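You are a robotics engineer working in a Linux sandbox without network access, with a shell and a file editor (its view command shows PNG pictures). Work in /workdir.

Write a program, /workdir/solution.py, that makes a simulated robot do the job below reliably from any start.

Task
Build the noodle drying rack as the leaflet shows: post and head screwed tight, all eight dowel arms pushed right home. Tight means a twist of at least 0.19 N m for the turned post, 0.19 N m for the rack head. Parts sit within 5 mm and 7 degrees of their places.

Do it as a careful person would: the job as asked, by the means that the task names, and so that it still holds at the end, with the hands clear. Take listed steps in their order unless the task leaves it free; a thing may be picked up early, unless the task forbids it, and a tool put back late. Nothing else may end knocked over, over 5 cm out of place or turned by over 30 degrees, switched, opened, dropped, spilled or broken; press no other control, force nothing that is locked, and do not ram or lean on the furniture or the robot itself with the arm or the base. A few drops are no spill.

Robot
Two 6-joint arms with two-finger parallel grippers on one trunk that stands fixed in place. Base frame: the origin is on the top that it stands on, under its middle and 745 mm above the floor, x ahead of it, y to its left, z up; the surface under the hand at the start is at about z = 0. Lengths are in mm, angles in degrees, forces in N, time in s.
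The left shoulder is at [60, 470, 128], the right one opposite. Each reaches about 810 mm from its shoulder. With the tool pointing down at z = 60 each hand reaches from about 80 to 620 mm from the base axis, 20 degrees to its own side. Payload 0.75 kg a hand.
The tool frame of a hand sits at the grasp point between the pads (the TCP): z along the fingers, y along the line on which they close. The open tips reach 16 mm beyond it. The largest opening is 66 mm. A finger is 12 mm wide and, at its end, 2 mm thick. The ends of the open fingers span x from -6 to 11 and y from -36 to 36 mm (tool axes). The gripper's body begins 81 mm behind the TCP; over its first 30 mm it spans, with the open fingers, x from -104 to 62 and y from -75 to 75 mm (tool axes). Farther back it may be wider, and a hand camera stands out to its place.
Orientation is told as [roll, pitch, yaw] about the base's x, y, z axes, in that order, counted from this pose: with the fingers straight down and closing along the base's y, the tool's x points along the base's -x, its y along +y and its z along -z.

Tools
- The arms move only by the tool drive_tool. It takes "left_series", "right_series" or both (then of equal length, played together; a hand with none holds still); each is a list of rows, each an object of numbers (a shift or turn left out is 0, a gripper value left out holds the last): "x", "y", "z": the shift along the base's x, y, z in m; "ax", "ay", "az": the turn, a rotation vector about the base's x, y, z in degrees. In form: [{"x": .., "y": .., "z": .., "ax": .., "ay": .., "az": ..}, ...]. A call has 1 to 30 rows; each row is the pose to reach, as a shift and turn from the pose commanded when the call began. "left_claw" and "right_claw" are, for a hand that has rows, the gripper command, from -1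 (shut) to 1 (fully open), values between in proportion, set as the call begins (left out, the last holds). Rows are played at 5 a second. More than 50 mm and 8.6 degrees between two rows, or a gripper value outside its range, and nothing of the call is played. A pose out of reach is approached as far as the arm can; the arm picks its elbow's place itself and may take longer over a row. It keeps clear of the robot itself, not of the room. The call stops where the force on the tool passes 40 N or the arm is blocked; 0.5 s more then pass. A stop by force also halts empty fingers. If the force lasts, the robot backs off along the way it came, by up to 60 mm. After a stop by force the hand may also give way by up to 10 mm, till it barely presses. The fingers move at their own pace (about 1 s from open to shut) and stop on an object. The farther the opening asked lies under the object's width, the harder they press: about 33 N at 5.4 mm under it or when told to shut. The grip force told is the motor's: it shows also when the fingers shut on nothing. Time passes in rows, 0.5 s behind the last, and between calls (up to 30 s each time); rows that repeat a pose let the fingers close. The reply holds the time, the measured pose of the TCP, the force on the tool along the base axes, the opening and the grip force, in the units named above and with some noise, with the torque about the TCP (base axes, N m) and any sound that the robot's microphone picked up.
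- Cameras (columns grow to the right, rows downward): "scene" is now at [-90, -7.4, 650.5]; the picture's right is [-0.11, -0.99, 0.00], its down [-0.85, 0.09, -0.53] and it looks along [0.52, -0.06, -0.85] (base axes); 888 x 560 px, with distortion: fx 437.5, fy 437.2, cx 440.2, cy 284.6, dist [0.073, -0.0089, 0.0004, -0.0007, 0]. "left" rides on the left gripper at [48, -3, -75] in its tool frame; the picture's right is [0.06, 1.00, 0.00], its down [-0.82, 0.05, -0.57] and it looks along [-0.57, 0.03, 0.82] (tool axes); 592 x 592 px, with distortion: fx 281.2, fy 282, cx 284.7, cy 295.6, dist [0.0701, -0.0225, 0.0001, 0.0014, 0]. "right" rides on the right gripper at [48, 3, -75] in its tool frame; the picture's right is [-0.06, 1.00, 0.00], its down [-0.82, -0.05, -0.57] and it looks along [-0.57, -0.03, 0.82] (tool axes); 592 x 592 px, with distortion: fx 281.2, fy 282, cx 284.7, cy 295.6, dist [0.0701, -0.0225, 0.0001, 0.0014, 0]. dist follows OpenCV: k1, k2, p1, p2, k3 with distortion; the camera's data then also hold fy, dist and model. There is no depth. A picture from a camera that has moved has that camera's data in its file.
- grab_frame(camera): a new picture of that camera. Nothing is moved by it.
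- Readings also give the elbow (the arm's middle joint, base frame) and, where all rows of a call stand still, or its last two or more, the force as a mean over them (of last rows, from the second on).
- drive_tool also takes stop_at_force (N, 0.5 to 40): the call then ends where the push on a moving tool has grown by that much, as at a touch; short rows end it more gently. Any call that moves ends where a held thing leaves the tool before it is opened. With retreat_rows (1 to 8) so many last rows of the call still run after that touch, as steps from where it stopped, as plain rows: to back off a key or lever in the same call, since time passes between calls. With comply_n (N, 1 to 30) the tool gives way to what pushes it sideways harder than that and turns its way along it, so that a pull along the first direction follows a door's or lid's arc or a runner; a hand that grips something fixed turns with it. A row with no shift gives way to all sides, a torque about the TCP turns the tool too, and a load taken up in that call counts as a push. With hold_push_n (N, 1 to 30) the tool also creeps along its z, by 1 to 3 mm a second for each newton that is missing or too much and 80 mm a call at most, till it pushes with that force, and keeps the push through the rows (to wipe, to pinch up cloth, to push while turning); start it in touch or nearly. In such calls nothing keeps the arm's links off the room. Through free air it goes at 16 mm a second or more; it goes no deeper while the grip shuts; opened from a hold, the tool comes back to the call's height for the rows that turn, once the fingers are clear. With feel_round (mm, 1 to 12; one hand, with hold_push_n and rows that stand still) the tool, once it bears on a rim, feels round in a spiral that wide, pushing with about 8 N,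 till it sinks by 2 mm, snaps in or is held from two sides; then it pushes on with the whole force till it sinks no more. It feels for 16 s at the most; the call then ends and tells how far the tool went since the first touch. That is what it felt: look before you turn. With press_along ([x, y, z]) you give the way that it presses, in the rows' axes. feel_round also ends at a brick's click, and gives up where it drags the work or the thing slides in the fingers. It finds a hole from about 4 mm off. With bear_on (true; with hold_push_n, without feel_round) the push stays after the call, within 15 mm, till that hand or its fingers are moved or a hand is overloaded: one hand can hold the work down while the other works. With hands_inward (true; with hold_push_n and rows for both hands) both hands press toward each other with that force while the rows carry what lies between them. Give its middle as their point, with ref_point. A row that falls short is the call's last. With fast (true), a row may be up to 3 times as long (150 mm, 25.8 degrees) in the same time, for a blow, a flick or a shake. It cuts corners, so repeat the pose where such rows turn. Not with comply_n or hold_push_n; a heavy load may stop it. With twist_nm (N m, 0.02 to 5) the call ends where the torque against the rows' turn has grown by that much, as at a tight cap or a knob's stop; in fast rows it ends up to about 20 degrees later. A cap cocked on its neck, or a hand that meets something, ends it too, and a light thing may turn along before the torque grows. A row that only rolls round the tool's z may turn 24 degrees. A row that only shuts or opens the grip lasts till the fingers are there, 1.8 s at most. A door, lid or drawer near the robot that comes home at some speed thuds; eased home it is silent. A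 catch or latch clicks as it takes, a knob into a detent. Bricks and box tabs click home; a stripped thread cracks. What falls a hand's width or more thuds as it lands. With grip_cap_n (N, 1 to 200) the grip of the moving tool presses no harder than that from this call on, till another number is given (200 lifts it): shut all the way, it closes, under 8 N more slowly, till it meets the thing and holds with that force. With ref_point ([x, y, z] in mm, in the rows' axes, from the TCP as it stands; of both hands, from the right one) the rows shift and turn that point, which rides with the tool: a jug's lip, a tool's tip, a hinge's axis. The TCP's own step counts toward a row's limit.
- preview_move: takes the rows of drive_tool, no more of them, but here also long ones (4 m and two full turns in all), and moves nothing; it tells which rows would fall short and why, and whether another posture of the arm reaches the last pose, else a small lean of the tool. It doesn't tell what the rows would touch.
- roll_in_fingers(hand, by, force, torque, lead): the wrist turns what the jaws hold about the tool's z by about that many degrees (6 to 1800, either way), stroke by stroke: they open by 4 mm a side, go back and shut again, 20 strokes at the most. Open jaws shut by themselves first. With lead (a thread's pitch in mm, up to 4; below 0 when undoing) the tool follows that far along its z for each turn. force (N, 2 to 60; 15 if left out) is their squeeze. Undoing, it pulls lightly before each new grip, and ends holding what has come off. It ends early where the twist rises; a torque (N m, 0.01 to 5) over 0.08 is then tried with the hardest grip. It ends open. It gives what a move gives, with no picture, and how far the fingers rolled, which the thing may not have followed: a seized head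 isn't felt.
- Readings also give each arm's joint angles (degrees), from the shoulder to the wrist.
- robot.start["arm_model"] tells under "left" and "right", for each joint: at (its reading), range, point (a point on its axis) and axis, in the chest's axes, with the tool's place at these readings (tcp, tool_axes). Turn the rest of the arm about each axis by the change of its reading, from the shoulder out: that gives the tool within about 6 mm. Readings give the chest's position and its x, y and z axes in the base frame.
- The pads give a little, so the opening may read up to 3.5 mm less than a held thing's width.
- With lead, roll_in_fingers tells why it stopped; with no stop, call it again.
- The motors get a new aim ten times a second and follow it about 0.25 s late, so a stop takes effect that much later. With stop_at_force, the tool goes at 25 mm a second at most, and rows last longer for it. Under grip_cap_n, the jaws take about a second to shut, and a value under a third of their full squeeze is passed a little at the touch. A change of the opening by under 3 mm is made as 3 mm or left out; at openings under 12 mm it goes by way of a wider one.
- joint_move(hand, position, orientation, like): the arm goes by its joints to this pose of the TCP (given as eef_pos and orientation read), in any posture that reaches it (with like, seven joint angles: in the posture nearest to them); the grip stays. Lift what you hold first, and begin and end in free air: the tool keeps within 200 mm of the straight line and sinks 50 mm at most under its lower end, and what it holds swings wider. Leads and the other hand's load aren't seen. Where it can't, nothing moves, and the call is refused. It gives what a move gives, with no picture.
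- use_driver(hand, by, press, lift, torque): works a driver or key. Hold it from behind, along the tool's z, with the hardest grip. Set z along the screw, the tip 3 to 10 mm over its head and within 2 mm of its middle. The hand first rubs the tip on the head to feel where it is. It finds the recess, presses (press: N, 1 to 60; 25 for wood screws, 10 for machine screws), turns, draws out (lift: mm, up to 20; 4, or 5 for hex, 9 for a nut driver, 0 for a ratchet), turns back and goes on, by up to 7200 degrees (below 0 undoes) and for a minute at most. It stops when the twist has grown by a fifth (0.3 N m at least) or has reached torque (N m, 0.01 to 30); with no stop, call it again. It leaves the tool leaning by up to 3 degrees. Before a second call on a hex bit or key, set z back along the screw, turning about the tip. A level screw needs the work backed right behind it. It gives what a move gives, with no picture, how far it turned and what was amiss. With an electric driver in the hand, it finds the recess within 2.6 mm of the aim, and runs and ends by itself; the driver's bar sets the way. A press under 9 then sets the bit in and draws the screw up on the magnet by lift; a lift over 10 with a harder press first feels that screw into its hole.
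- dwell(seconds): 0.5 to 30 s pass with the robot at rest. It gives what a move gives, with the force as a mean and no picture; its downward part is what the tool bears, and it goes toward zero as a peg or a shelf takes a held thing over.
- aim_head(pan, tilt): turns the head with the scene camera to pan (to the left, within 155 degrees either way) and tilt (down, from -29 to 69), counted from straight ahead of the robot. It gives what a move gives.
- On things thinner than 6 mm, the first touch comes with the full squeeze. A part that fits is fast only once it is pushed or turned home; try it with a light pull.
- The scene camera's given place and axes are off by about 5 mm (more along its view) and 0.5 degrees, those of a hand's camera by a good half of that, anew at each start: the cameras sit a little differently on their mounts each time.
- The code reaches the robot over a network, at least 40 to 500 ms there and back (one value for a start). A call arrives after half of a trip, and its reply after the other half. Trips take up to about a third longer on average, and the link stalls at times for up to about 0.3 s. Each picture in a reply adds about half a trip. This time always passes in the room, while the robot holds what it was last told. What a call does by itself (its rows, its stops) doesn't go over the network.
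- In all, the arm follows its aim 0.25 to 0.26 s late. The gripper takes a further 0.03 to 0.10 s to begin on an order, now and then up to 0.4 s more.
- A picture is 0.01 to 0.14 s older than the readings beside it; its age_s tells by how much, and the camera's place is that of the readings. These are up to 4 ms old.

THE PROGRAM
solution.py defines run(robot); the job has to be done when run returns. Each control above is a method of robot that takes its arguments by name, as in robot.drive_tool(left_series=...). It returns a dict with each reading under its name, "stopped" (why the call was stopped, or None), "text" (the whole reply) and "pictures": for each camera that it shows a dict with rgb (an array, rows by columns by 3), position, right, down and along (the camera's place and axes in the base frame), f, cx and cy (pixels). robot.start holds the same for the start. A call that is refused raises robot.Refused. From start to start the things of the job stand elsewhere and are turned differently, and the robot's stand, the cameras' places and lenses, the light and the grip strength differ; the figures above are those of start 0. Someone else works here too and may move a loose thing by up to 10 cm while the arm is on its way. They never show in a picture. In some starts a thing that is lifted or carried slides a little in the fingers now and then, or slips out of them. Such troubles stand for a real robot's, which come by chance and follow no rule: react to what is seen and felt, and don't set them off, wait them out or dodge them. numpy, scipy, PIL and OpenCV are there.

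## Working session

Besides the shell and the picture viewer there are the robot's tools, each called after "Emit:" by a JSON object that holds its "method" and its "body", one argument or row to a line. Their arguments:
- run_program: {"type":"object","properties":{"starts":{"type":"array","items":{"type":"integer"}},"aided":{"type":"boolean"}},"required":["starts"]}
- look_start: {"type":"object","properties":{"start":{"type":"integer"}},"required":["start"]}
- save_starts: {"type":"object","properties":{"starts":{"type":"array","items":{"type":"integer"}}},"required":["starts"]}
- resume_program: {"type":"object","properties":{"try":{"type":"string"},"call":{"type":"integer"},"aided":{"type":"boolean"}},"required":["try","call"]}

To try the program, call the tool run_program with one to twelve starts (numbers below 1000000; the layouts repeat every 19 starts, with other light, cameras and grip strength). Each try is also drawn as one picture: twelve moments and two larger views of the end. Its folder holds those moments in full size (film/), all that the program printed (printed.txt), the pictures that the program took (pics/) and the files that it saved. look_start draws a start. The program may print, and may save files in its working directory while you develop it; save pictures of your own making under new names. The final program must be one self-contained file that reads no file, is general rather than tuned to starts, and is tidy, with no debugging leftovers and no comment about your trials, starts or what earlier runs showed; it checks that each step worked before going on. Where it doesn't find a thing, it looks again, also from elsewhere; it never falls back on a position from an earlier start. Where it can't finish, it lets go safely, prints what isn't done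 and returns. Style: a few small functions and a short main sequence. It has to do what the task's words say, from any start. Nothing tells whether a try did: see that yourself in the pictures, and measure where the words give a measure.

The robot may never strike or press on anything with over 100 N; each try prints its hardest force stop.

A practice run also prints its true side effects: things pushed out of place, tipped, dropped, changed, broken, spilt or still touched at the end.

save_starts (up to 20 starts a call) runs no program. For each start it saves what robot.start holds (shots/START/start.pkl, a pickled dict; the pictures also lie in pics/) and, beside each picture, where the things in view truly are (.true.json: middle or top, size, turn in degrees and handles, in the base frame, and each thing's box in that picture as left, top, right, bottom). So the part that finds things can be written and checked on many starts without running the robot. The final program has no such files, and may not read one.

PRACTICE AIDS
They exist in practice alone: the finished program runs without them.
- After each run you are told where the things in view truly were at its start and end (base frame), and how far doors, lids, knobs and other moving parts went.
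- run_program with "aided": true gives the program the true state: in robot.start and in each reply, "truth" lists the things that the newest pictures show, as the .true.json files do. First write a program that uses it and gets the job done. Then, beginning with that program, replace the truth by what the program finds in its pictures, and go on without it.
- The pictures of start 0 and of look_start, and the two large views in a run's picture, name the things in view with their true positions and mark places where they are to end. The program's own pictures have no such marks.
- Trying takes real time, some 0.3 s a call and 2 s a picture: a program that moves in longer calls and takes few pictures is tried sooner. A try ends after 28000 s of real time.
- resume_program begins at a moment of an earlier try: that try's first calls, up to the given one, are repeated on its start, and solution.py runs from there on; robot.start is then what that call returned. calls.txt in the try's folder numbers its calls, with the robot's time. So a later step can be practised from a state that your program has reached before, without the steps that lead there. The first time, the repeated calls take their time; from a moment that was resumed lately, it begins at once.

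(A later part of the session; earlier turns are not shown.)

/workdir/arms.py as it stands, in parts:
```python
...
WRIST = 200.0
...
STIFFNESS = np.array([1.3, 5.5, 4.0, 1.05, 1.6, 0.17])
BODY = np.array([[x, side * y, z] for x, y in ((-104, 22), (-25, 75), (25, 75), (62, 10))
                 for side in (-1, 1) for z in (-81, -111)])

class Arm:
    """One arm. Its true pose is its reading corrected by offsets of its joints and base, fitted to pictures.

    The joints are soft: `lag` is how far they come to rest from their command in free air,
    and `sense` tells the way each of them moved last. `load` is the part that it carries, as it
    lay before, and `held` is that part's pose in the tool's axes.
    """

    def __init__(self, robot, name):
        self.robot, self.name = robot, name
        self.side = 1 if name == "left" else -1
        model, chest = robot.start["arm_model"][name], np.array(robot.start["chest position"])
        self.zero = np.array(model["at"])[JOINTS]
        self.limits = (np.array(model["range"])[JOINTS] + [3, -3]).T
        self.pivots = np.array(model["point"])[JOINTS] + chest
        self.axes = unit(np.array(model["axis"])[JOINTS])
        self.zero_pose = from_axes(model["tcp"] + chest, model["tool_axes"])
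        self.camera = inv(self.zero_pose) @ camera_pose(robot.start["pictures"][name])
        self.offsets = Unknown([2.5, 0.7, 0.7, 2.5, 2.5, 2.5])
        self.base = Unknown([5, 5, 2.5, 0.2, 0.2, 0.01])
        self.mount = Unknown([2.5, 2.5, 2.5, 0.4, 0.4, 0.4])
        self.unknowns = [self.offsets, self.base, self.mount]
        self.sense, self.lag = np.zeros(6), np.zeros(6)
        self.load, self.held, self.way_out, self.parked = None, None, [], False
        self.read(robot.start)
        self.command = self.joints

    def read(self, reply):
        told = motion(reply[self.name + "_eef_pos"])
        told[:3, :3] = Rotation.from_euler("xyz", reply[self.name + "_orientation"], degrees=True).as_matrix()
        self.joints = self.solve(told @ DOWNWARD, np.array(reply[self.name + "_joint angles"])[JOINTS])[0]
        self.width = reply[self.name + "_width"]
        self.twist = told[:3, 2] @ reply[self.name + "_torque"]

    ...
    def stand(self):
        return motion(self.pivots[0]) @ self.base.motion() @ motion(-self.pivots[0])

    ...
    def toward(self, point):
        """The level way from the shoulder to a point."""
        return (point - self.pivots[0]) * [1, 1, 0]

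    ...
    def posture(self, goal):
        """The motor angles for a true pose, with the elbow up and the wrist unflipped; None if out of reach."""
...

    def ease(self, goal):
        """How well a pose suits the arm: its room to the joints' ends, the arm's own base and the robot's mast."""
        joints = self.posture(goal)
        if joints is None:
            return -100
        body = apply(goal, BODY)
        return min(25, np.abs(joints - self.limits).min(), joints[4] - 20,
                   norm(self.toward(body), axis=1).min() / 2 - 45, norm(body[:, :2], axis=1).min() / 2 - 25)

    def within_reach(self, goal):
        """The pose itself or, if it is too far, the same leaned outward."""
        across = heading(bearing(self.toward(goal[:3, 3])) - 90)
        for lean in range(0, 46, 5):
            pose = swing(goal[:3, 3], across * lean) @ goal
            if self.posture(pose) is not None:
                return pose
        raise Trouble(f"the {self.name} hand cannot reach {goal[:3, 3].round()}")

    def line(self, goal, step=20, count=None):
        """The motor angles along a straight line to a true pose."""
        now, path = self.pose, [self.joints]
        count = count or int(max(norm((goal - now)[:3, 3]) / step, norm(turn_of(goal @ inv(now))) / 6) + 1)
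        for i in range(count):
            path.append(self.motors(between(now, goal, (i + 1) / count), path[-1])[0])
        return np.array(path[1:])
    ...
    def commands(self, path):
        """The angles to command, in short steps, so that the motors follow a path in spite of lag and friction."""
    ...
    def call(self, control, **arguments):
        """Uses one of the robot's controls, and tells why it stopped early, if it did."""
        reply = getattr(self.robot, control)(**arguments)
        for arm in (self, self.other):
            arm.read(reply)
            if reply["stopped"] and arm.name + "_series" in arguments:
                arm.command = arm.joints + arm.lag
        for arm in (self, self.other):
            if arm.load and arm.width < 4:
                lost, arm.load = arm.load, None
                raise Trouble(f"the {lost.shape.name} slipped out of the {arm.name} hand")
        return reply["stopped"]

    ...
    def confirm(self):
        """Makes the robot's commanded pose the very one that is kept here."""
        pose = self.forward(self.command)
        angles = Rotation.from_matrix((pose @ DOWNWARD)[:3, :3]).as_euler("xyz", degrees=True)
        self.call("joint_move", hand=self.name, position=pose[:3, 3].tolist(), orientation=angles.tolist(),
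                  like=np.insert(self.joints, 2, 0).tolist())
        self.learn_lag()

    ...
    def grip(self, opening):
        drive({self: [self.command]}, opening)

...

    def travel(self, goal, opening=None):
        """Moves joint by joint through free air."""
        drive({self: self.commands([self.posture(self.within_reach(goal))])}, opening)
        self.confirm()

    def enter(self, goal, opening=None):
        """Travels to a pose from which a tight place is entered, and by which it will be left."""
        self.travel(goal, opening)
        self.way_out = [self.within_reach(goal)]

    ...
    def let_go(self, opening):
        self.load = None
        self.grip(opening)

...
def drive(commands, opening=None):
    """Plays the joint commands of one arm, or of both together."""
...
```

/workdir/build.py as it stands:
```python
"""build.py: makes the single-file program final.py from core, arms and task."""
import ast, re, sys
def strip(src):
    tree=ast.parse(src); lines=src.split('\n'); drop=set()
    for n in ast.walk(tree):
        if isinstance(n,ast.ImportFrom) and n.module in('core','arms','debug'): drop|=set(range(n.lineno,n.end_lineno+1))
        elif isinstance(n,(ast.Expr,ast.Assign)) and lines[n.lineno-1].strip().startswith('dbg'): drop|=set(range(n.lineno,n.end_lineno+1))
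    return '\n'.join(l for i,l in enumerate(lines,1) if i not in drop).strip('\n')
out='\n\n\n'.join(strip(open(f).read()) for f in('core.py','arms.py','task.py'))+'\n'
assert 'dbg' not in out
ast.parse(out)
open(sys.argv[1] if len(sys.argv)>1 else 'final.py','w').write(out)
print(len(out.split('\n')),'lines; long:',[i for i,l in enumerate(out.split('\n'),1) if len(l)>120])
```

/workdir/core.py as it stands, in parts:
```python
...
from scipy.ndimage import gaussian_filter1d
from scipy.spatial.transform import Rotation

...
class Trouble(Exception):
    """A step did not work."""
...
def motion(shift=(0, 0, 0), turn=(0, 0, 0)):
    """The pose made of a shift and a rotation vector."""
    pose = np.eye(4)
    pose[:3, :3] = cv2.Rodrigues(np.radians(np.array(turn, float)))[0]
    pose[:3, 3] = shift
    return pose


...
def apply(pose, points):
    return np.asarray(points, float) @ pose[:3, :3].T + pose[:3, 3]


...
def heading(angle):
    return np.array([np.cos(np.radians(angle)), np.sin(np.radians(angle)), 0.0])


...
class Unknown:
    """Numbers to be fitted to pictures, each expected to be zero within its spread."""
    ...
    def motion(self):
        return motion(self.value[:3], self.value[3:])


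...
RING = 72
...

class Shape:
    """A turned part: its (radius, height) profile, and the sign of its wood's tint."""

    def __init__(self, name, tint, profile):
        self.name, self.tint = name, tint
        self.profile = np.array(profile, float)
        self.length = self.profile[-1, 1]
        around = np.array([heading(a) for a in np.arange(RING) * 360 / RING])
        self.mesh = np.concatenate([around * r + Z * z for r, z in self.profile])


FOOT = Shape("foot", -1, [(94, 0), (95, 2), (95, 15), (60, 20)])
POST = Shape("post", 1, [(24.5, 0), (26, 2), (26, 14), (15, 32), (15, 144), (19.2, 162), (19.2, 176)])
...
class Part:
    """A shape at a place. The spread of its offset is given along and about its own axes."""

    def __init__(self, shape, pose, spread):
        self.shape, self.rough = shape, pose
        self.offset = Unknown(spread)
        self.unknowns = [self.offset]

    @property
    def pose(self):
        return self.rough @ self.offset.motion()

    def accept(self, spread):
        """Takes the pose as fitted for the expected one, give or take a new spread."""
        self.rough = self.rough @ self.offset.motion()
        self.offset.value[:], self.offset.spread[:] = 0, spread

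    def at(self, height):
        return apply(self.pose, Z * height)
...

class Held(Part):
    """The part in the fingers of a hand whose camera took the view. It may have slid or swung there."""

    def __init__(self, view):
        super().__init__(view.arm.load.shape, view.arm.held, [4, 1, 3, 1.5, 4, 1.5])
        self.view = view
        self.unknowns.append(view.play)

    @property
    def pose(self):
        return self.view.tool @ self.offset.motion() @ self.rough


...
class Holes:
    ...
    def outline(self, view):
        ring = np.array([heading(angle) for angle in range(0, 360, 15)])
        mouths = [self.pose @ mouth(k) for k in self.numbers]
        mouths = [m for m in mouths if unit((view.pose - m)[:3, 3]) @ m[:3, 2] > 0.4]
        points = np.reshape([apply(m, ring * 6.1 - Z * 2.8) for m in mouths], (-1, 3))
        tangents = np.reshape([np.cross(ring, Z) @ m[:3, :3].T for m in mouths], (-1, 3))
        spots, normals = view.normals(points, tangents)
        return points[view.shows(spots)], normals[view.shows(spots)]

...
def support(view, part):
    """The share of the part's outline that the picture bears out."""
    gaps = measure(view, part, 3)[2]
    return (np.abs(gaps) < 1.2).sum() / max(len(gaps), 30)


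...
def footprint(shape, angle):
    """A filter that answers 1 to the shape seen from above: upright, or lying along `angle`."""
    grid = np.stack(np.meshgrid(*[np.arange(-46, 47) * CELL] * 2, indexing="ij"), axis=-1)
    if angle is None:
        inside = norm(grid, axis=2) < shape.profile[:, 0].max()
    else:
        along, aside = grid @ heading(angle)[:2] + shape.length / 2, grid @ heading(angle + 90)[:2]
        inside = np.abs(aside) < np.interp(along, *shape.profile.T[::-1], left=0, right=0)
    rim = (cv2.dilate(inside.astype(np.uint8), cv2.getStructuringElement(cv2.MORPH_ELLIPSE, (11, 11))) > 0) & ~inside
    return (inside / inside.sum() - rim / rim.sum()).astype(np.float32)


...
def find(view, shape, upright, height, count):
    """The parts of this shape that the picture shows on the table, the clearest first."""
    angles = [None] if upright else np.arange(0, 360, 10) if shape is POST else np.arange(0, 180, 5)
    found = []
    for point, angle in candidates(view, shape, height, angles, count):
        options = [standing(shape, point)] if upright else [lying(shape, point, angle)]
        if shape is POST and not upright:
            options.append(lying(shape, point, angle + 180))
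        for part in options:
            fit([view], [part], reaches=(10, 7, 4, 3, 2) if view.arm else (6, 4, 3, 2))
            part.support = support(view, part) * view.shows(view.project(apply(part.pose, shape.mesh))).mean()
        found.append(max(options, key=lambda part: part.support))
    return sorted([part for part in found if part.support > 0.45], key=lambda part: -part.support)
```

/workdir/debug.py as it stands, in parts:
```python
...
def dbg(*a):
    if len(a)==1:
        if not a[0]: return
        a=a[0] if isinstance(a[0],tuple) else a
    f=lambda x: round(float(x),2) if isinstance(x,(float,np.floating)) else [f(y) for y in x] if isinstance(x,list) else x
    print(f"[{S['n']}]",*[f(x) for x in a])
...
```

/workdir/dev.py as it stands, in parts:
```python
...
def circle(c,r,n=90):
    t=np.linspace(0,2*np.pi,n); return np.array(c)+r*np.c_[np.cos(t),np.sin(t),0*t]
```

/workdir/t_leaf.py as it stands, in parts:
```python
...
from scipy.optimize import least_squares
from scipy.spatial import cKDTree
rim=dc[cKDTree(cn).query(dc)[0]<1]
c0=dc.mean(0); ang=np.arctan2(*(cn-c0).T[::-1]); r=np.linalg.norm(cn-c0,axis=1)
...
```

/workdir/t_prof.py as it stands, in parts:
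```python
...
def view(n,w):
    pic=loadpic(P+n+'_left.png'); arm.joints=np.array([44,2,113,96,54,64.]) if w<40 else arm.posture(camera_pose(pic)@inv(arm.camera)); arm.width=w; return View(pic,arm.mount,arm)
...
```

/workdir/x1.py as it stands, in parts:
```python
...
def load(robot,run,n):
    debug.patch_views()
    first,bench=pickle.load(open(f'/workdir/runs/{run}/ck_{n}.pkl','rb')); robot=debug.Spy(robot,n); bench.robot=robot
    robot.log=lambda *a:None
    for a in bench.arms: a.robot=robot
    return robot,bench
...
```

```bash
cd /workdir; cp core.py old/core_v2.py; cp arms.py old/arms_v2.py; cp task.py old/task_v2.py; grep -B6 -A6 "Trouble: the head is not where" runs/033_start15/printed.txt | cut -c1-200; python - <<'F'
s=open('core.py').read()
def rep(a,b):
    global s
    assert s.count(a)==1,a
    s=s.replace(a,b)
def between(start,end,new):
    global s
    i=s.index(start); j=s.index(end,i); s=s[:i]+new+s[j:]
rep('from scipy.spatial.transform','from scipy.spatial import cKDTree\nfrom scipy.spatial.transform')
between('class Shape:','FOOT = Shape','''def circle(radius, count):
    return np.array([heading(angle) for angle in np.arange(count) * 360 / count]) * radius


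class Shape:
    """A turned part: its (radius, height) profile, and the sign of its wood's tint.

    Its mesh has a ring of points at each corner of the profile; its skin has points all over.
    """

    def __init__(self, name, tint, profile):
        self.name, self.tint = name, tint
        self.profile = np.array(profile, float)
        self.radius, self.length = self.profile.max(axis=0)
        self.mesh = np.concatenate([circle(r, RING) + Z * z for r, z in self.profile])
        closed = np.r_[self.profile, [[0, self.length]]]
        run = np.r_[0, np.cumsum(norm(np.diff(closed, axis=0), axis=1))]
        rings = zip(*[np.interp(np.arange(0, run[-1], 8), run, column) for column in closed.T])
        self.skin = np.concatenate([circle(r, int(r / 2) + 3) + Z * z for r, z in rings])


''')
rep('''        self.shape, self.rough = shape, pose
        self.offset = Unknown(spread)
''','''        self.shape, self.rough, self.views = shape, pose, []
        self.offset = Unknown(spread)
''')
between('class Held(Part):','    @property\n    def pose(self):\n        return self.view.tool','''class Held(Part):
    """The part in the fingers of a hand whose camera took the view, once it has slid and swung there so far."""

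    def __init__(self, view, slide, turn):
        pose = motion(turn=Y * turn) @ view.arm.held @ motion(Z * slide)
        super().__init__(view.arm.load, pose, [5, 1, 4, 1.5, 6, 1.5])
        self.view = view
        self.unknowns.append(view.play)

''')
rep("        ring = np.array([heading(angle) for angle in range(0, 360, 15)])\n","        ring = circle(1, 24)\n")
s=s.replace('shape.profile[:, 0].max()','shape.radius')
rep('''            part.support = support(view, part) *''','''            part.views.append(view)
            part.support = support(view, part) *''')
open('core.py','w').write(s)

s=open('arms.py').read()
between('BODY = np.array','\n\nclass Arm','''# Balls (x, y, z, radius) in the tool's axes that enclose the gripper's body and the wrist with a margin.
BODY = np.array([[0, y, -85, 35] for y in (-55, -28, 0, 28, 55)] + [[-80, 0, -98, 42], [-40, 0, -112, 30]]
                + [[46, 0, -85, 28], [0, 0, -125, 42], [0, 0, -160, 42], [0, 0, -200, 48]], float)
FINGER = np.array([[2, 0, 10, 4], [2, 1, -5, 6], [0, 4, -22, 11], [0, 9, -48, 20]], float)
MAST = np.concatenate([circle(24, 12) + Z * z for z in range(0, 600, 12)])
''')
rep('''    and `sense` tells the way each of them moved last. `load` is the part that it carries, as it
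    lay before, and `held` is that part's pose in the tool's axes.
''','''    and `sense` tells the way each of them moved last. `load` is the shape that it holds, `held`
    its pose in the tool's axes and `source` the pose to which it can be put back.
''')
rep('''        self.load, self.held, self.way_out, self.parked = None, None, [], False
''','''        self.load, self.held, self.source = None, None, None
        self.obstacles, self.way_out, self.parked = cKDTree(MAST), [], False
''')
between('    def ease(self, goal):','    def within_reach','''    def ease(self, goal):
        """How well a pose suits the arm: its room to the joints' ends, the arm's own base and the robot's mast."""
        joints = self.posture(goal)
        if joints is None:
            return -100
        centres, radii = apply(goal, BODY[:, :3]), BODY[:, 3]
        return min(25, np.abs(joints - self.limits).min(), joints[4] - 20,
                   (norm(self.toward(centres), axis=1) - radii).min() / 2 - 40,
                   (norm(centres[:, :2], axis=1) - radii).min() / 2 - 20)

    def room(self, joints, opening, load=None, held=None):
        """How far the forearm, the hand and a load in it are from the table and from all that is to be avoided."""
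        links = self.stand() @ self.links(joints + self.offsets.value)
        tool = links[-1] @ self.zero_pose
        forearm = np.linspace(apply(tool, -Z * WRIST), apply(links[2], self.pivots[2]), 8)
        body = np.r_[np.c_[apply(tool, BODY[:, :3]), BODY[:, 3]], np.c_[forearm, [45] * 8]]
        fingers = np.concatenate([(FINGER + [0, opening / 2, 0, 0]) * [1, side, 1, 1] for side in (-1, 1)])
        balls = [body, np.c_[apply(tool, fingers[:, :3]), fingers[:, 3]]]
        if load:
            balls.append(np.c_[apply(tool @ held, load.skin), [4] * len(load.skin)])
        balls = np.concatenate(balls)
        return min((self.obstacles.query(balls[:, :3])[0] - balls[:, 3]).min(), (body[:, 2] - body[:, 3]).min())

''')
rep('''                lost, arm.load = arm.load, None
                raise Trouble(f"the {lost.shape.name} slipped''','''                lost, arm.load = arm.load, None
                raise Trouble(f"the {lost.name} slipped''')
between('    def travel(self, goal, opening=None):','    def enter(self','''    def route(self, goal, opening):
        """The postures by which to go to a pose: directly or, if something is in the way, round it."""
        def room(postures):
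            corners = [self.joints, *postures]
            legs = [np.linspace(a, b, int(np.abs(b - a).max() / 3) + 2) for a, b in zip(corners, corners[1:])]
            return min(self.room(joints, opening, self.load, self.held) for joints in np.concatenate(legs))

        end = self.posture(goal)
        enough = min(25, *[self.room(joints, opening, self.load, self.held) - 3 for joints in (self.joints, end)])
        shifts = [motion(shift) for shift in (Z * 100, Y * self.side * 100, Z * 160 + Y * self.side * 60)]
        detours = [[shift @ pose for pose in poses] for shift in shifts
                   for poses in ([goal], [self.pose], [self.pose, goal])]
        routes = []
        for detour in [[], *detours]:
            postures = [*map(self.posture, detour), end]
            if all(joints is not None for joints in postures):
                routes.append((room(postures), postures))
                if routes[-1][0] >= enough:
                    break
        dbg(len(routes) > 1 and ('  route', self.name, enough, [float(r[0]) for r in routes]))
        return max(routes, key=lambda route: route[0])[1]

    def travel(self, goal, opening=None):
        """Moves joint by joint through free air."""
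        drive({self: self.commands(self.route(self.within_reach(goal), opening or self.width))}, opening)
        self.confirm()

''')
rep('''        self.load = None
        self.grip(opening)''','''        self.load = self.source = None
        self.grip(opening)''')
open('arms.py','w').write(s)
F
```

```text
== step 4 call 456 t 855.3 cpu 34
[463]   rack [218.9  22.8  -0. ] 0.53 0.4 0.78 [218.3  22.5  24.3] [217.8  22.4 196.9]
[463]     yaw 0.05 0 3.0 0.6 [217.3  22.4 197.3] [(2, 1.0), (3, 0.91), (6, 0.94), (7, 0.94)]
[464]      T dowel arm [215, -72, 214] yaw -88 tilt 14 [203, 225] r 98.0 az -89
[473]   inspected [(90, 1.2), (135, 1.1), (-90, 1.7), (-45, 1.2)]
[477]   hover left head 45 0.37 [213.2  21.5 226.9] [-2.7 -0.6  0.4]
Trouble: the head is not where it was
== step 4 call 481 t 910.1 cpu 35
[482]   rack [219.   22.9  -0. ] 0.52 0.41 0.79 [218.4  22.4  23.2] [218.   22.5 196.7]
[482]     yaw 0.08 0 2.98 0.59 [217.8  22.4 196.8] [(2, 1.0), (3, 0.91), (6, 0.92), (7, 0.94)]
[492]   inspected [(90, 1.3), (135, 1.2), (-90, 1.6), (-45, 1.1)]
[496]   hover left head 45 0.42 [213.5  22.4 226.6] [-2.6  0.4  0.3]
[502]   carry [-1.   1.8 -2.1] 30.4
```

```bash
cd /workdir && ls && wc -l core.py arms.py task.py debug.py build.py && cat core.py
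```

```text
__pycache__
arms.py
arms_old.py
ba.py
build.py
core.py
debug.py
dev.py
errm.py
exp.py
exp_old.py
final.py
geo.py
kin.py
mk.sh
mont.py
old
pfr.py
pics
plot.py
runs
sfm.py
shots
solution.py
start0
t1.py
t2.py
t3.py
t4.py
t_c.py
t_c2.py
t_c3.py
t_c4.py
t_c5.py
t_c6.py
t_cal.py
t_dow.py
t_f.py
t_find.py
t_head.py
t_k.py
t_lay.py
t_leaf.py
t_plan.py
t_prof.py
task.py
v
vis.py
x1.py
x2.py
x3.py
  457 core.py
  304 arms.py
  558 task.py
   75 debug.py
   13 build.py
 1407 total
"""Builds the noodle drying rack: post onto the foot, head onto the post, eight dowels into the head.

Lengths are in mm and angles in degrees. A pose is a 4 x 4 matrix in the base frame.
"""
import cv2
import numpy as np
from numpy.linalg import inv, norm
from scipy.ndimage import gaussian_filter1d
from scipy.spatial import cKDTree
from scipy.spatial.transform import Rotation

from debug import dbg, dbg_checkpoint, dbg_dump
X, Y, Z = np.eye(3)
DOWNWARD = np.diag([-1.0, 1.0, -1.0, 1.0])


class Trouble(Exception):
    """A step did not work."""


# ---------------------------------------------------------------- geometry

def unit(v):
    return v / np.maximum(norm(v, axis=-1, keepdims=True), 1e-9)


def motion(shift=(0, 0, 0), turn=(0, 0, 0)):
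    """The pose made of a shift and a rotation vector."""
    pose = np.eye(4)
    pose[:3, :3] = cv2.Rodrigues(np.radians(np.array(turn, float)))[0]
    pose[:3, 3] = shift
    return pose


def swing(point, turn):
    """The motion that turns about a point."""
    return motion(point, turn) @ motion(-np.asarray(point, float))


def turn_of(pose):
    return Rotation.from_matrix(pose[:3, :3]).as_rotvec(degrees=True)


def apply(pose, points):
    return np.asarray(points, float) @ pose[:3, :3].T + pose[:3, 3]


def from_axes(point, axes):
    pose = motion(point)
    u, _, v = np.linalg.svd(np.array(axes, float).T)
    pose[:3, :3] = u @ v
    return pose


def heading(angle):
    return np.array([np.cos(np.radians(angle)), np.sin(np.radians(angle)), 0.0])


def bearing(v):
    return np.degrees(np.arctan2(v[1], v[0]))


def wrap(angle, period=360):
    return (angle + period / 2) % period - period / 2


def hand_pose(point, facing, lean=0):
    """A tool pose whose camera looks toward the bearing `facing`, the fingers leaning that way too."""
    return motion(point, Z * facing) @ motion(turn=-Y * lean) @ DOWNWARD


def raised(pose, height):
    return motion(Z * height) @ pose


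def between(a, b, share):
    pose = motion(turn=turn_of(b @ inv(a)) * share) @ a
    pose[:3, 3] = a[:3, 3] + (b - a)[:3, 3] * share
    return pose


class Unknown:
    """Numbers to be fitted to pictures, each expected to be zero within its spread."""

    def __init__(self, spread):
        self.spread = np.array(spread, float)
        self.value = np.zeros(len(spread))

    def motion(self):
        return motion(self.value[:3], self.value[3:])


# ---------------------------------------------------------------- shapes

RING = 72
HOLE_DEPTH = 22


def circle(radius, count):
    return np.array([heading(angle) for angle in np.arange(count) * 360 / count]) * radius


class Shape:
    """A turned part: its (radius, height) profile, and the sign of its wood's tint.

    Its mesh has a ring of points at each corner of the profile; its skin has points all over.
    """

    def __init__(self, name, tint, profile):
        self.name, self.tint = name, tint
        self.profile = np.array(profile, float)
        self.radius, self.length = self.profile.max(axis=0)
        self.mesh = np.concatenate([circle(r, RING) + Z * z for r, z in self.profile])
        closed = np.r_[self.profile, [[0, self.length]]]
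        run = np.r_[0, np.cumsum(norm(np.diff(closed, axis=0), axis=1))]
        rings = zip(*[np.interp(np.arange(0, run[-1], 8), run, column) for column in closed.T])
        self.skin = np.concatenate([circle(r, int(r / 2) + 3) + Z * z for r, z in rings])


FOOT = Shape("foot", -1, [(94, 0), (95, 2), (95, 15), (60, 20)])
POST = Shape("post", 1, [(24.5, 0), (26, 2), (26, 14), (15, 32), (15, 144), (19.2, 162), (19.2, 176)])
HEAD = Shape("head", -1, [(43.3, 0), (45, 2), (45, 29.7), (43.3, 31.8), (16, 32), (16, 52), (14, 54.6), (8, 55.3)])
DOWEL = Shape("dowel", 1, [(4.5, 0), (6, 3), (6, 147), (4.5, 150)])


class Part:
    """A shape at a place. The spread of its offset is given along and about its own axes."""

    def __init__(self, shape, pose, spread):
        self.shape, self.rough, self.views = shape, pose, []
        self.offset = Unknown(spread)
        self.unknowns = [self.offset]

    @property
    def pose(self):
        return self.rough @ self.offset.motion()

    def accept(self, spread):
        """Takes the pose as fitted for the expected one, give or take a new spread."""
        self.rough = self.rough @ self.offset.motion()
        self.offset.value[:], self.offset.spread[:] = 0, spread

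    def at(self, height):
        return apply(self.pose, Z * height)

    @property
    def middle(self):
        return self.at(self.shape.length / 2)

    @property
    def axis(self):
        return self.pose[:3, 2]

    def outline(self, view):
        """Points of the silhouette, and the outward normals there in the picture."""
        mesh = apply(self.pose, self.shape.mesh)
        local = apply(inv(view.pose), mesh)
        flat = (local[:, :2] / np.maximum(local[:, 2:], 1)).astype(np.float32)
        pixels = view.project(mesh)
        filled = np.zeros(view.tint.shape, np.uint8)
        sides = [np.zeros((0, 2), int)]
        for i in range(0, len(mesh) - RING, RING):
            if local[i:i + 2 * RING, 2].min() > 15:
                hull = i + cv2.convexHull(flat[i:i + 2 * RING], returnPoints=False).ravel()
                cv2.fillConvexPoly(filled, np.round(pixels[hull] * 16).astype(np.int32), 1, shift=4)
                sides.append(np.c_[hull, np.roll(hull, -1)])
        a, b = np.concatenate(sides).T
        run = np.r_[0, np.cumsum(norm(pixels[b] - pixels[a], axis=1))]
        marks = np.arange(1, run[-1], 3)
        k = np.searchsorted(run, marks) - 1
        step = mesh[b[k]] - mesh[a[k]]
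        points = mesh[a[k]] + step * ((marks - run[k]) / (run[k + 1] - run[k]))[:, None]
        spots, normals = view.normals(points, step)
        keep = view.shows(spots) & (sample(filled.astype(np.float32), spots + 1.6 * normals) < 0.3)
        return points[keep], normals[keep]

    def contrast(self, view):
        """A picture in which the part is bright and its surroundings are about zero."""
        return np.clip(view.tint * self.shape.tint, -0.03, 0.22)


class Mounted(Part):
    """A part whose pose is counted from that of the part that carries it."""

    def __init__(self, shape, carrier, pose, spread):
        super().__init__(shape, pose, spread)
        self.carrier = carrier
        self.unknowns += carrier.unknowns

    @property
    def pose(self):
        return self.carrier.pose @ self.rough @ self.offset.motion()


class Held(Part):
    """The part in the fingers of a hand whose camera took the view, once it has slid and swung there so far."""

    def __init__(self, view, slide, turn):
        pose = motion(turn=Y * turn) @ view.arm.held @ motion(Z * slide)
        super().__init__(view.arm.load, pose, [5, 1, 4, 1.5, 6, 1.5])
        self.view = view
        self.unknowns.append(view.play)

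    @property
    def pose(self):
        return self.view.tool @ self.offset.motion() @ self.rough


def mouth(k):
    """The mouth of a head's hole k in the head's own axes: z points out of the hole and x down."""
    return motion(turn=Z * 45 * k) @ motion([45, 0, 16], Y * 90)


class Spoke(Mounted):
    """The dowel in a head's hole k. It droops a little, and its inner end is hidden."""

    def __init__(self, head, k):
        super().__init__(DOWEL, head, mouth(k) @ motion(-Z * HOLE_DEPTH, Y * 3.2), [0.3, 0.3, 8, 1.5, 0.4, 0.01])

    def outline(self, view):
        points, normals = super().outline(view)
        bare = apply(inv(self.pose), points)[:, 2] > HOLE_DEPTH + 4
        return points[bare], normals[bare]


class Holes:
    """Some of a head's eight level holes."""

    def __init__(self, head, numbers):
        self.head, self.numbers, self.unknowns = head, numbers, head.unknowns

    @property
    def pose(self):
        return self.head.pose

    def outline(self, view):
        ring = circle(1, 24)
        mouths = [self.pose @ mouth(k) for k in self.numbers]
        mouths = [m for m in mouths if unit((view.pose - m)[:3, 3]) @ m[:3, 2] > 0.4]
        points = np.reshape([apply(m, ring * 6.1 - Z * 2.8) for m in mouths], (-1, 3))
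        tangents = np.reshape([np.cross(ring, Z) @ m[:3, :3].T for m in mouths], (-1, 3))
        spots, normals = view.normals(points, tangents)
        return points[view.shows(spots)], normals[view.shows(spots)]

    def contrast(self, view):
        return -0.3 * view.light


# ---------------------------------------------------------------- pictures

def sample(image, spots):
    """The image's values at an array of (column, row) spots."""
    if spots.size == 0:
        return np.zeros(spots.shape[:-1] + image.shape[2:])
    grid = spots.reshape(len(spots), -1, 2).astype(np.float32)
    values = cv2.remap(image, grid, None, cv2.INTER_LINEAR, borderMode=cv2.BORDER_REPLICATE)
    return values.reshape(spots.shape[:-1] + image.shape[2:])


def camera_pose(picture):
    return from_axes(picture["position"], [picture["right"], picture["down"], picture["along"]])


class View:
    """A picture. Its tint is below zero on red wood, above zero on pale wood and near zero elsewhere."""

    def __init__(self, picture, mount, arm=None):
        self.rgb = picture["rgb"].astype(np.float32)
        log = np.log(cv2.GaussianBlur(self.rgb, (0, 0), 1.0) + 6)
        tint = 2 * log[..., 1] - log[..., 0] - log[..., 2]
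        self.tint = tint - np.median(tint)
        self.light = log.mean(axis=2)
        self.focal = np.array([picture["f"], picture["fy"]])
        self.centre = np.array([picture["cx"], picture["cy"]])
        self.dist = picture["dist"]
        self.told, self.mount, self.arm = camera_pose(picture), mount, arm
        self.unknowns = [mount]
        if arm:
            self.joints = arm.solve(self.told @ inv(arm.camera), arm.joints)[0]
            self.width = arm.width
            self.play = Unknown([1, 1, 1, 0.25, 0.25, 0.25])
            self.unknowns = [*arm.unknowns, self.play]

    @property
    def tool(self):
        return self.arm.true_pose(self.joints) @ self.play.motion()

    @property
    def pose(self):
        return (self.tool @ self.arm.camera if self.arm else self.told) @ self.mount.motion()

    def project(self, points):
        local = apply(inv(self.pose), points)
        x, y = np.moveaxis(np.clip(local[..., :2] / np.maximum(local[..., 2:], 1), -3, 3), -1, 0)
        k1, k2, p1, p2, k3 = self.dist
        r2 = np.minimum(x * x + y * y, 2.6)
        gain = 1 + r2 * (k1 + r2 * (k2 + r2 * k3))
        bent = [x * gain + 2 * p1 * x * y + p2 * (r2 + 2 * x * x), y * gain + 2 * p2 * x * y + p1 * (r2 + 2 * y * y)]
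        return np.stack(bent, axis=-1) * self.focal + self.centre

    def normals(self, points, tangents):
        spots = self.project(points)
        along = unit(self.project(points + 0.05 * unit(tangents)) - spots)
        return spots, along[:, ::-1] * [1, -1]

    def past_fingers(self, points):
        """Which of the points the hand's own fingers do not hide."""
        if not self.arm:
            return np.ones(len(points), bool)
        eye, local = (inv(self.tool) @ self.pose)[:3, 3], apply(inv(self.tool), points)
        share = (eye[0] + 3) / np.maximum(eye[0] - local[:, 0], 1e-6)
        crossing = eye + (local - eye) * share[:, None]
        return (share > 1) | (crossing[:, 2] > 22) | (np.abs(crossing[:, 1]) < self.width / 2)

    def shows(self, spots, margin=5):
        return ((spots > margin) & (spots < np.array(self.tint.shape[::-1]) - 1 - margin)).all(axis=-1)


def find_edges(view, contrast, spots, normals, reach):
    """How many pixels along each normal the part truly ends; NaN where no edge shows."""
    def across(image, offsets):
        line = spots[:, None] + offsets[..., None] * normals[:, None]
        return sum(sample(image, line + k * normals[:, None, ::-1] * [1, -1]) for k in (-1.5, 0, 1.5)) / 3

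    rows = np.arange(len(spots))
    wide = np.arange(-reach - 4, reach + 4.1, 0.5)
    drop = -8 * gaussian_filter1d(across(contrast, wide[None]), 2.5, axis=1, order=1)[:, 7:-7]
    wide = wide[7:-7]
    k = (drop * (1 - 0.3 * (wide / wide[-1]) ** 2)).argmax(axis=1)
    near = np.arange(-4, 4.1, 0.5)
    slope = norm(gaussian_filter1d(across(view.rgb, wide[k, None] + near), 1.3, axis=1, order=1), axis=2)
    peaks = (slope >= np.roll(slope, 1, axis=1)) & (slope >= np.roll(slope, -1, axis=1))
    j = (peaks * slope * np.exp(-near ** 2 / 12))[:, 2:-2].argmax(axis=1) + 2
    a, b, c = slope[rows, j - 1], slope[rows, j], slope[rows, j + 1]
    found = (drop[rows, k] > 0.045) & (k > 0) & (k < len(wide) - 1) & (b >= np.maximum(a, c))
    return np.where(found, wide[k] + near[j] + 0.25 * (a - c) / np.minimum(a - 2 * b + c, -1e-6), np.nan)


def measure(view, part, reach):
    """The part's outline points, their normals and how far the picture's edges lie from them."""
    points, normals = part.outline(view)
    seen = view.past_fingers(points)
    points, normals = points[seen], normals[seen]
    if len(points) == 0:
        return points, normals, np.zeros(0)
    return points, normals, find_edges(view, part.contrast(view), view.project(points), normals, reach)


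def support(view, part):
    """The share of the part's outline that the picture bears out."""
    gaps = measure(view, part, 3)[2]
    return (np.abs(gaps) < 1.2).sum() / max(len(gaps), 30)


def sensitivity(thing, columns, count):
    """How a view or part shifts and turns in the base frame with each of the unknowns."""
    matrix, back = np.zeros((6, count)), inv(thing.pose)
    for unknown in thing.unknowns:
        for i, column in enumerate(columns.get(unknown, [])):
            unknown.value[i] += 1e-3
            change = thing.pose @ back
            unknown.value[i] -= 1e-3
            matrix[:, column] = np.r_[change[:3, 3], change[2, 1], change[0, 2], change[1, 0]] / 1e-3
    return matrix


def fit(views, parts, also=(), reaches=(12, 7, 4, 3, 2)):
    """Moves the parts, and changes the unknowns in `also`, till the outlines lie on the pictures' edges."""
    unknowns = list(dict.fromkeys([u for part in parts for u in part.unknowns] + list(also)))
    ends = np.cumsum([len(u.value) for u in unknowns])
    columns = {u: np.arange(end - len(u.value), end) for u, end in zip(unknowns, ends)}
    stiffness = np.concatenate([u.spread for u in unknowns]) ** -2.0
    for reach in reaches:
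        moves = {thing: sensitivity(thing, columns, ends[-1]) for thing in [*views, *parts]}
        slopes, gaps = [], []
        for view in views:
            for part in parts:
                points, normals, gap = measure(view, part, reach)
                found = ~np.isnan(gap)
                points, normals = points[found], normals[found]
                shifted = view.project(points + 0.01 * np.eye(3)[:, None]) - view.project(points)
                pull = (shifted * normals).sum(axis=2).T / 0.01
                slopes.append(np.c_[pull, np.cross(points, pull)] @ (moves[part] - moves[view]))
                gaps.append(gap[found])
        slopes, gaps = np.concatenate(slopes), np.concatenate(gaps)
        value = np.concatenate([u.value for u in unknowns])
        step = np.zeros(len(value))
        for scale in np.array([3, 2, 1.4, 1, 1]) * reach / 4:
            weighted = slopes.T / (1 + ((gaps - slopes @ step) / scale) ** 2) ** 2
            step = np.linalg.solve(weighted @ slopes + np.diag(stiffness), weighted @ gaps - stiffness * value)
        for unknown in unknowns:
            unknown.value += step[columns[unknown]]


# ---------------------------------------------------------------- finding things

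CELL = 2.5
TABLE = np.stack(np.meshgrid(np.arange(-80, 720, CELL), np.arange(-640, 660, CELL), indexing="ij"), axis=-1)


def standing(shape, point):
    return Part(shape, motion([point[0], point[1], 0]), [15, 15, 0.3, 0.2, 0.2, 0.01])


def lying(shape, middle, angle):
    """A part on its side, its own x pointing down and its top toward the bearing `angle`."""
    droop = 2.4 if shape is POST else 0
    pose = motion(middle, Z * angle) @ motion(turn=Y * (90 + droop)) @ motion(-Z * shape.length / 2)
    return Part(shape, pose, [1, 15, 15, 8, 0.5, 0.01])


def footprint(shape, angle):
    """A filter that answers 1 to the shape seen from above: upright, or lying along `angle`."""
    grid = np.stack(np.meshgrid(*[np.arange(-46, 47) * CELL] * 2, indexing="ij"), axis=-1)
    if angle is None:
        inside = norm(grid, axis=2) < shape.radius
    else:
        along, aside = grid @ heading(angle)[:2] + shape.length / 2, grid @ heading(angle + 90)[:2]
        inside = np.abs(aside) < np.interp(along, *shape.profile.T[::-1], left=0, right=0)
    rim = (cv2.dilate(inside.astype(np.uint8), cv2.getStructuringElement(cv2.MORPH_ELLIPSE, (11, 11))) > 0) & ~inside
    return (inside / inside.sum() - rim / rim.sum()).astype(np.float32)


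def candidates(view, shape, height, angles, count):
    """The likeliest (point, angle) pairs for a shape whose widest part is `height` above the table."""
    ground = np.dstack([TABLE, np.full(TABLE.shape[:2], height)])
    spots = view.project(ground)
    tint = sample(view.tint, spots) * shape.tint * view.shows(spots, 0)
    wood = (np.clip((tint - 0.04) / 0.08, 0, 1) * (tint < 0.45 if shape.tint > 0 else 1)).astype(np.float32)
    answers = np.array([cv2.filter2D(wood, -1, footprint(shape, angle)) for angle in angles])
    best = answers.max(axis=0)
    for _ in range(count):
        i, j = np.unravel_index(best.argmax(), best.shape)
        if best[i, j] < 0.3:
            return
        angle = angles[answers[:, i, j].argmax()]
        yield ground[i, j], angle
        apart = TABLE - TABLE[i, j]
        along = heading(angle or 0)[:2]
        apart = apart - np.clip(apart @ along, -60, 60)[..., None] * along * (angle is not None)
        best[norm(apart, axis=2) < shape.radius + 8] = 0


def find(view, shape, upright, height, count):
    """The parts of this shape that the picture shows on the table, the clearest first."""
    angles = [None] if upright else np.arange(0, 360, 10) if shape is POST else np.arange(0, 180, 5)
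    found = []
    for point, angle in candidates(view, shape, height, angles, count):
        options = [standing(shape, point)] if upright else [lying(shape, point, angle)]
        if shape is POST and not upright:
            options.append(lying(shape, point, angle + 180))
        for part in options:
            fit([view], [part], reaches=(10, 7, 4, 3, 2) if view.arm else (6, 4, 3, 2))
            part.views.append(view)
            part.support = support(view, part) * view.shows(view.project(apply(part.pose, shape.mesh))).mean()
        found.append(max(options, key=lambda part: part.support))
    return sorted([part for part in found if part.support > 0.45], key=lambda part: -part.support)
```

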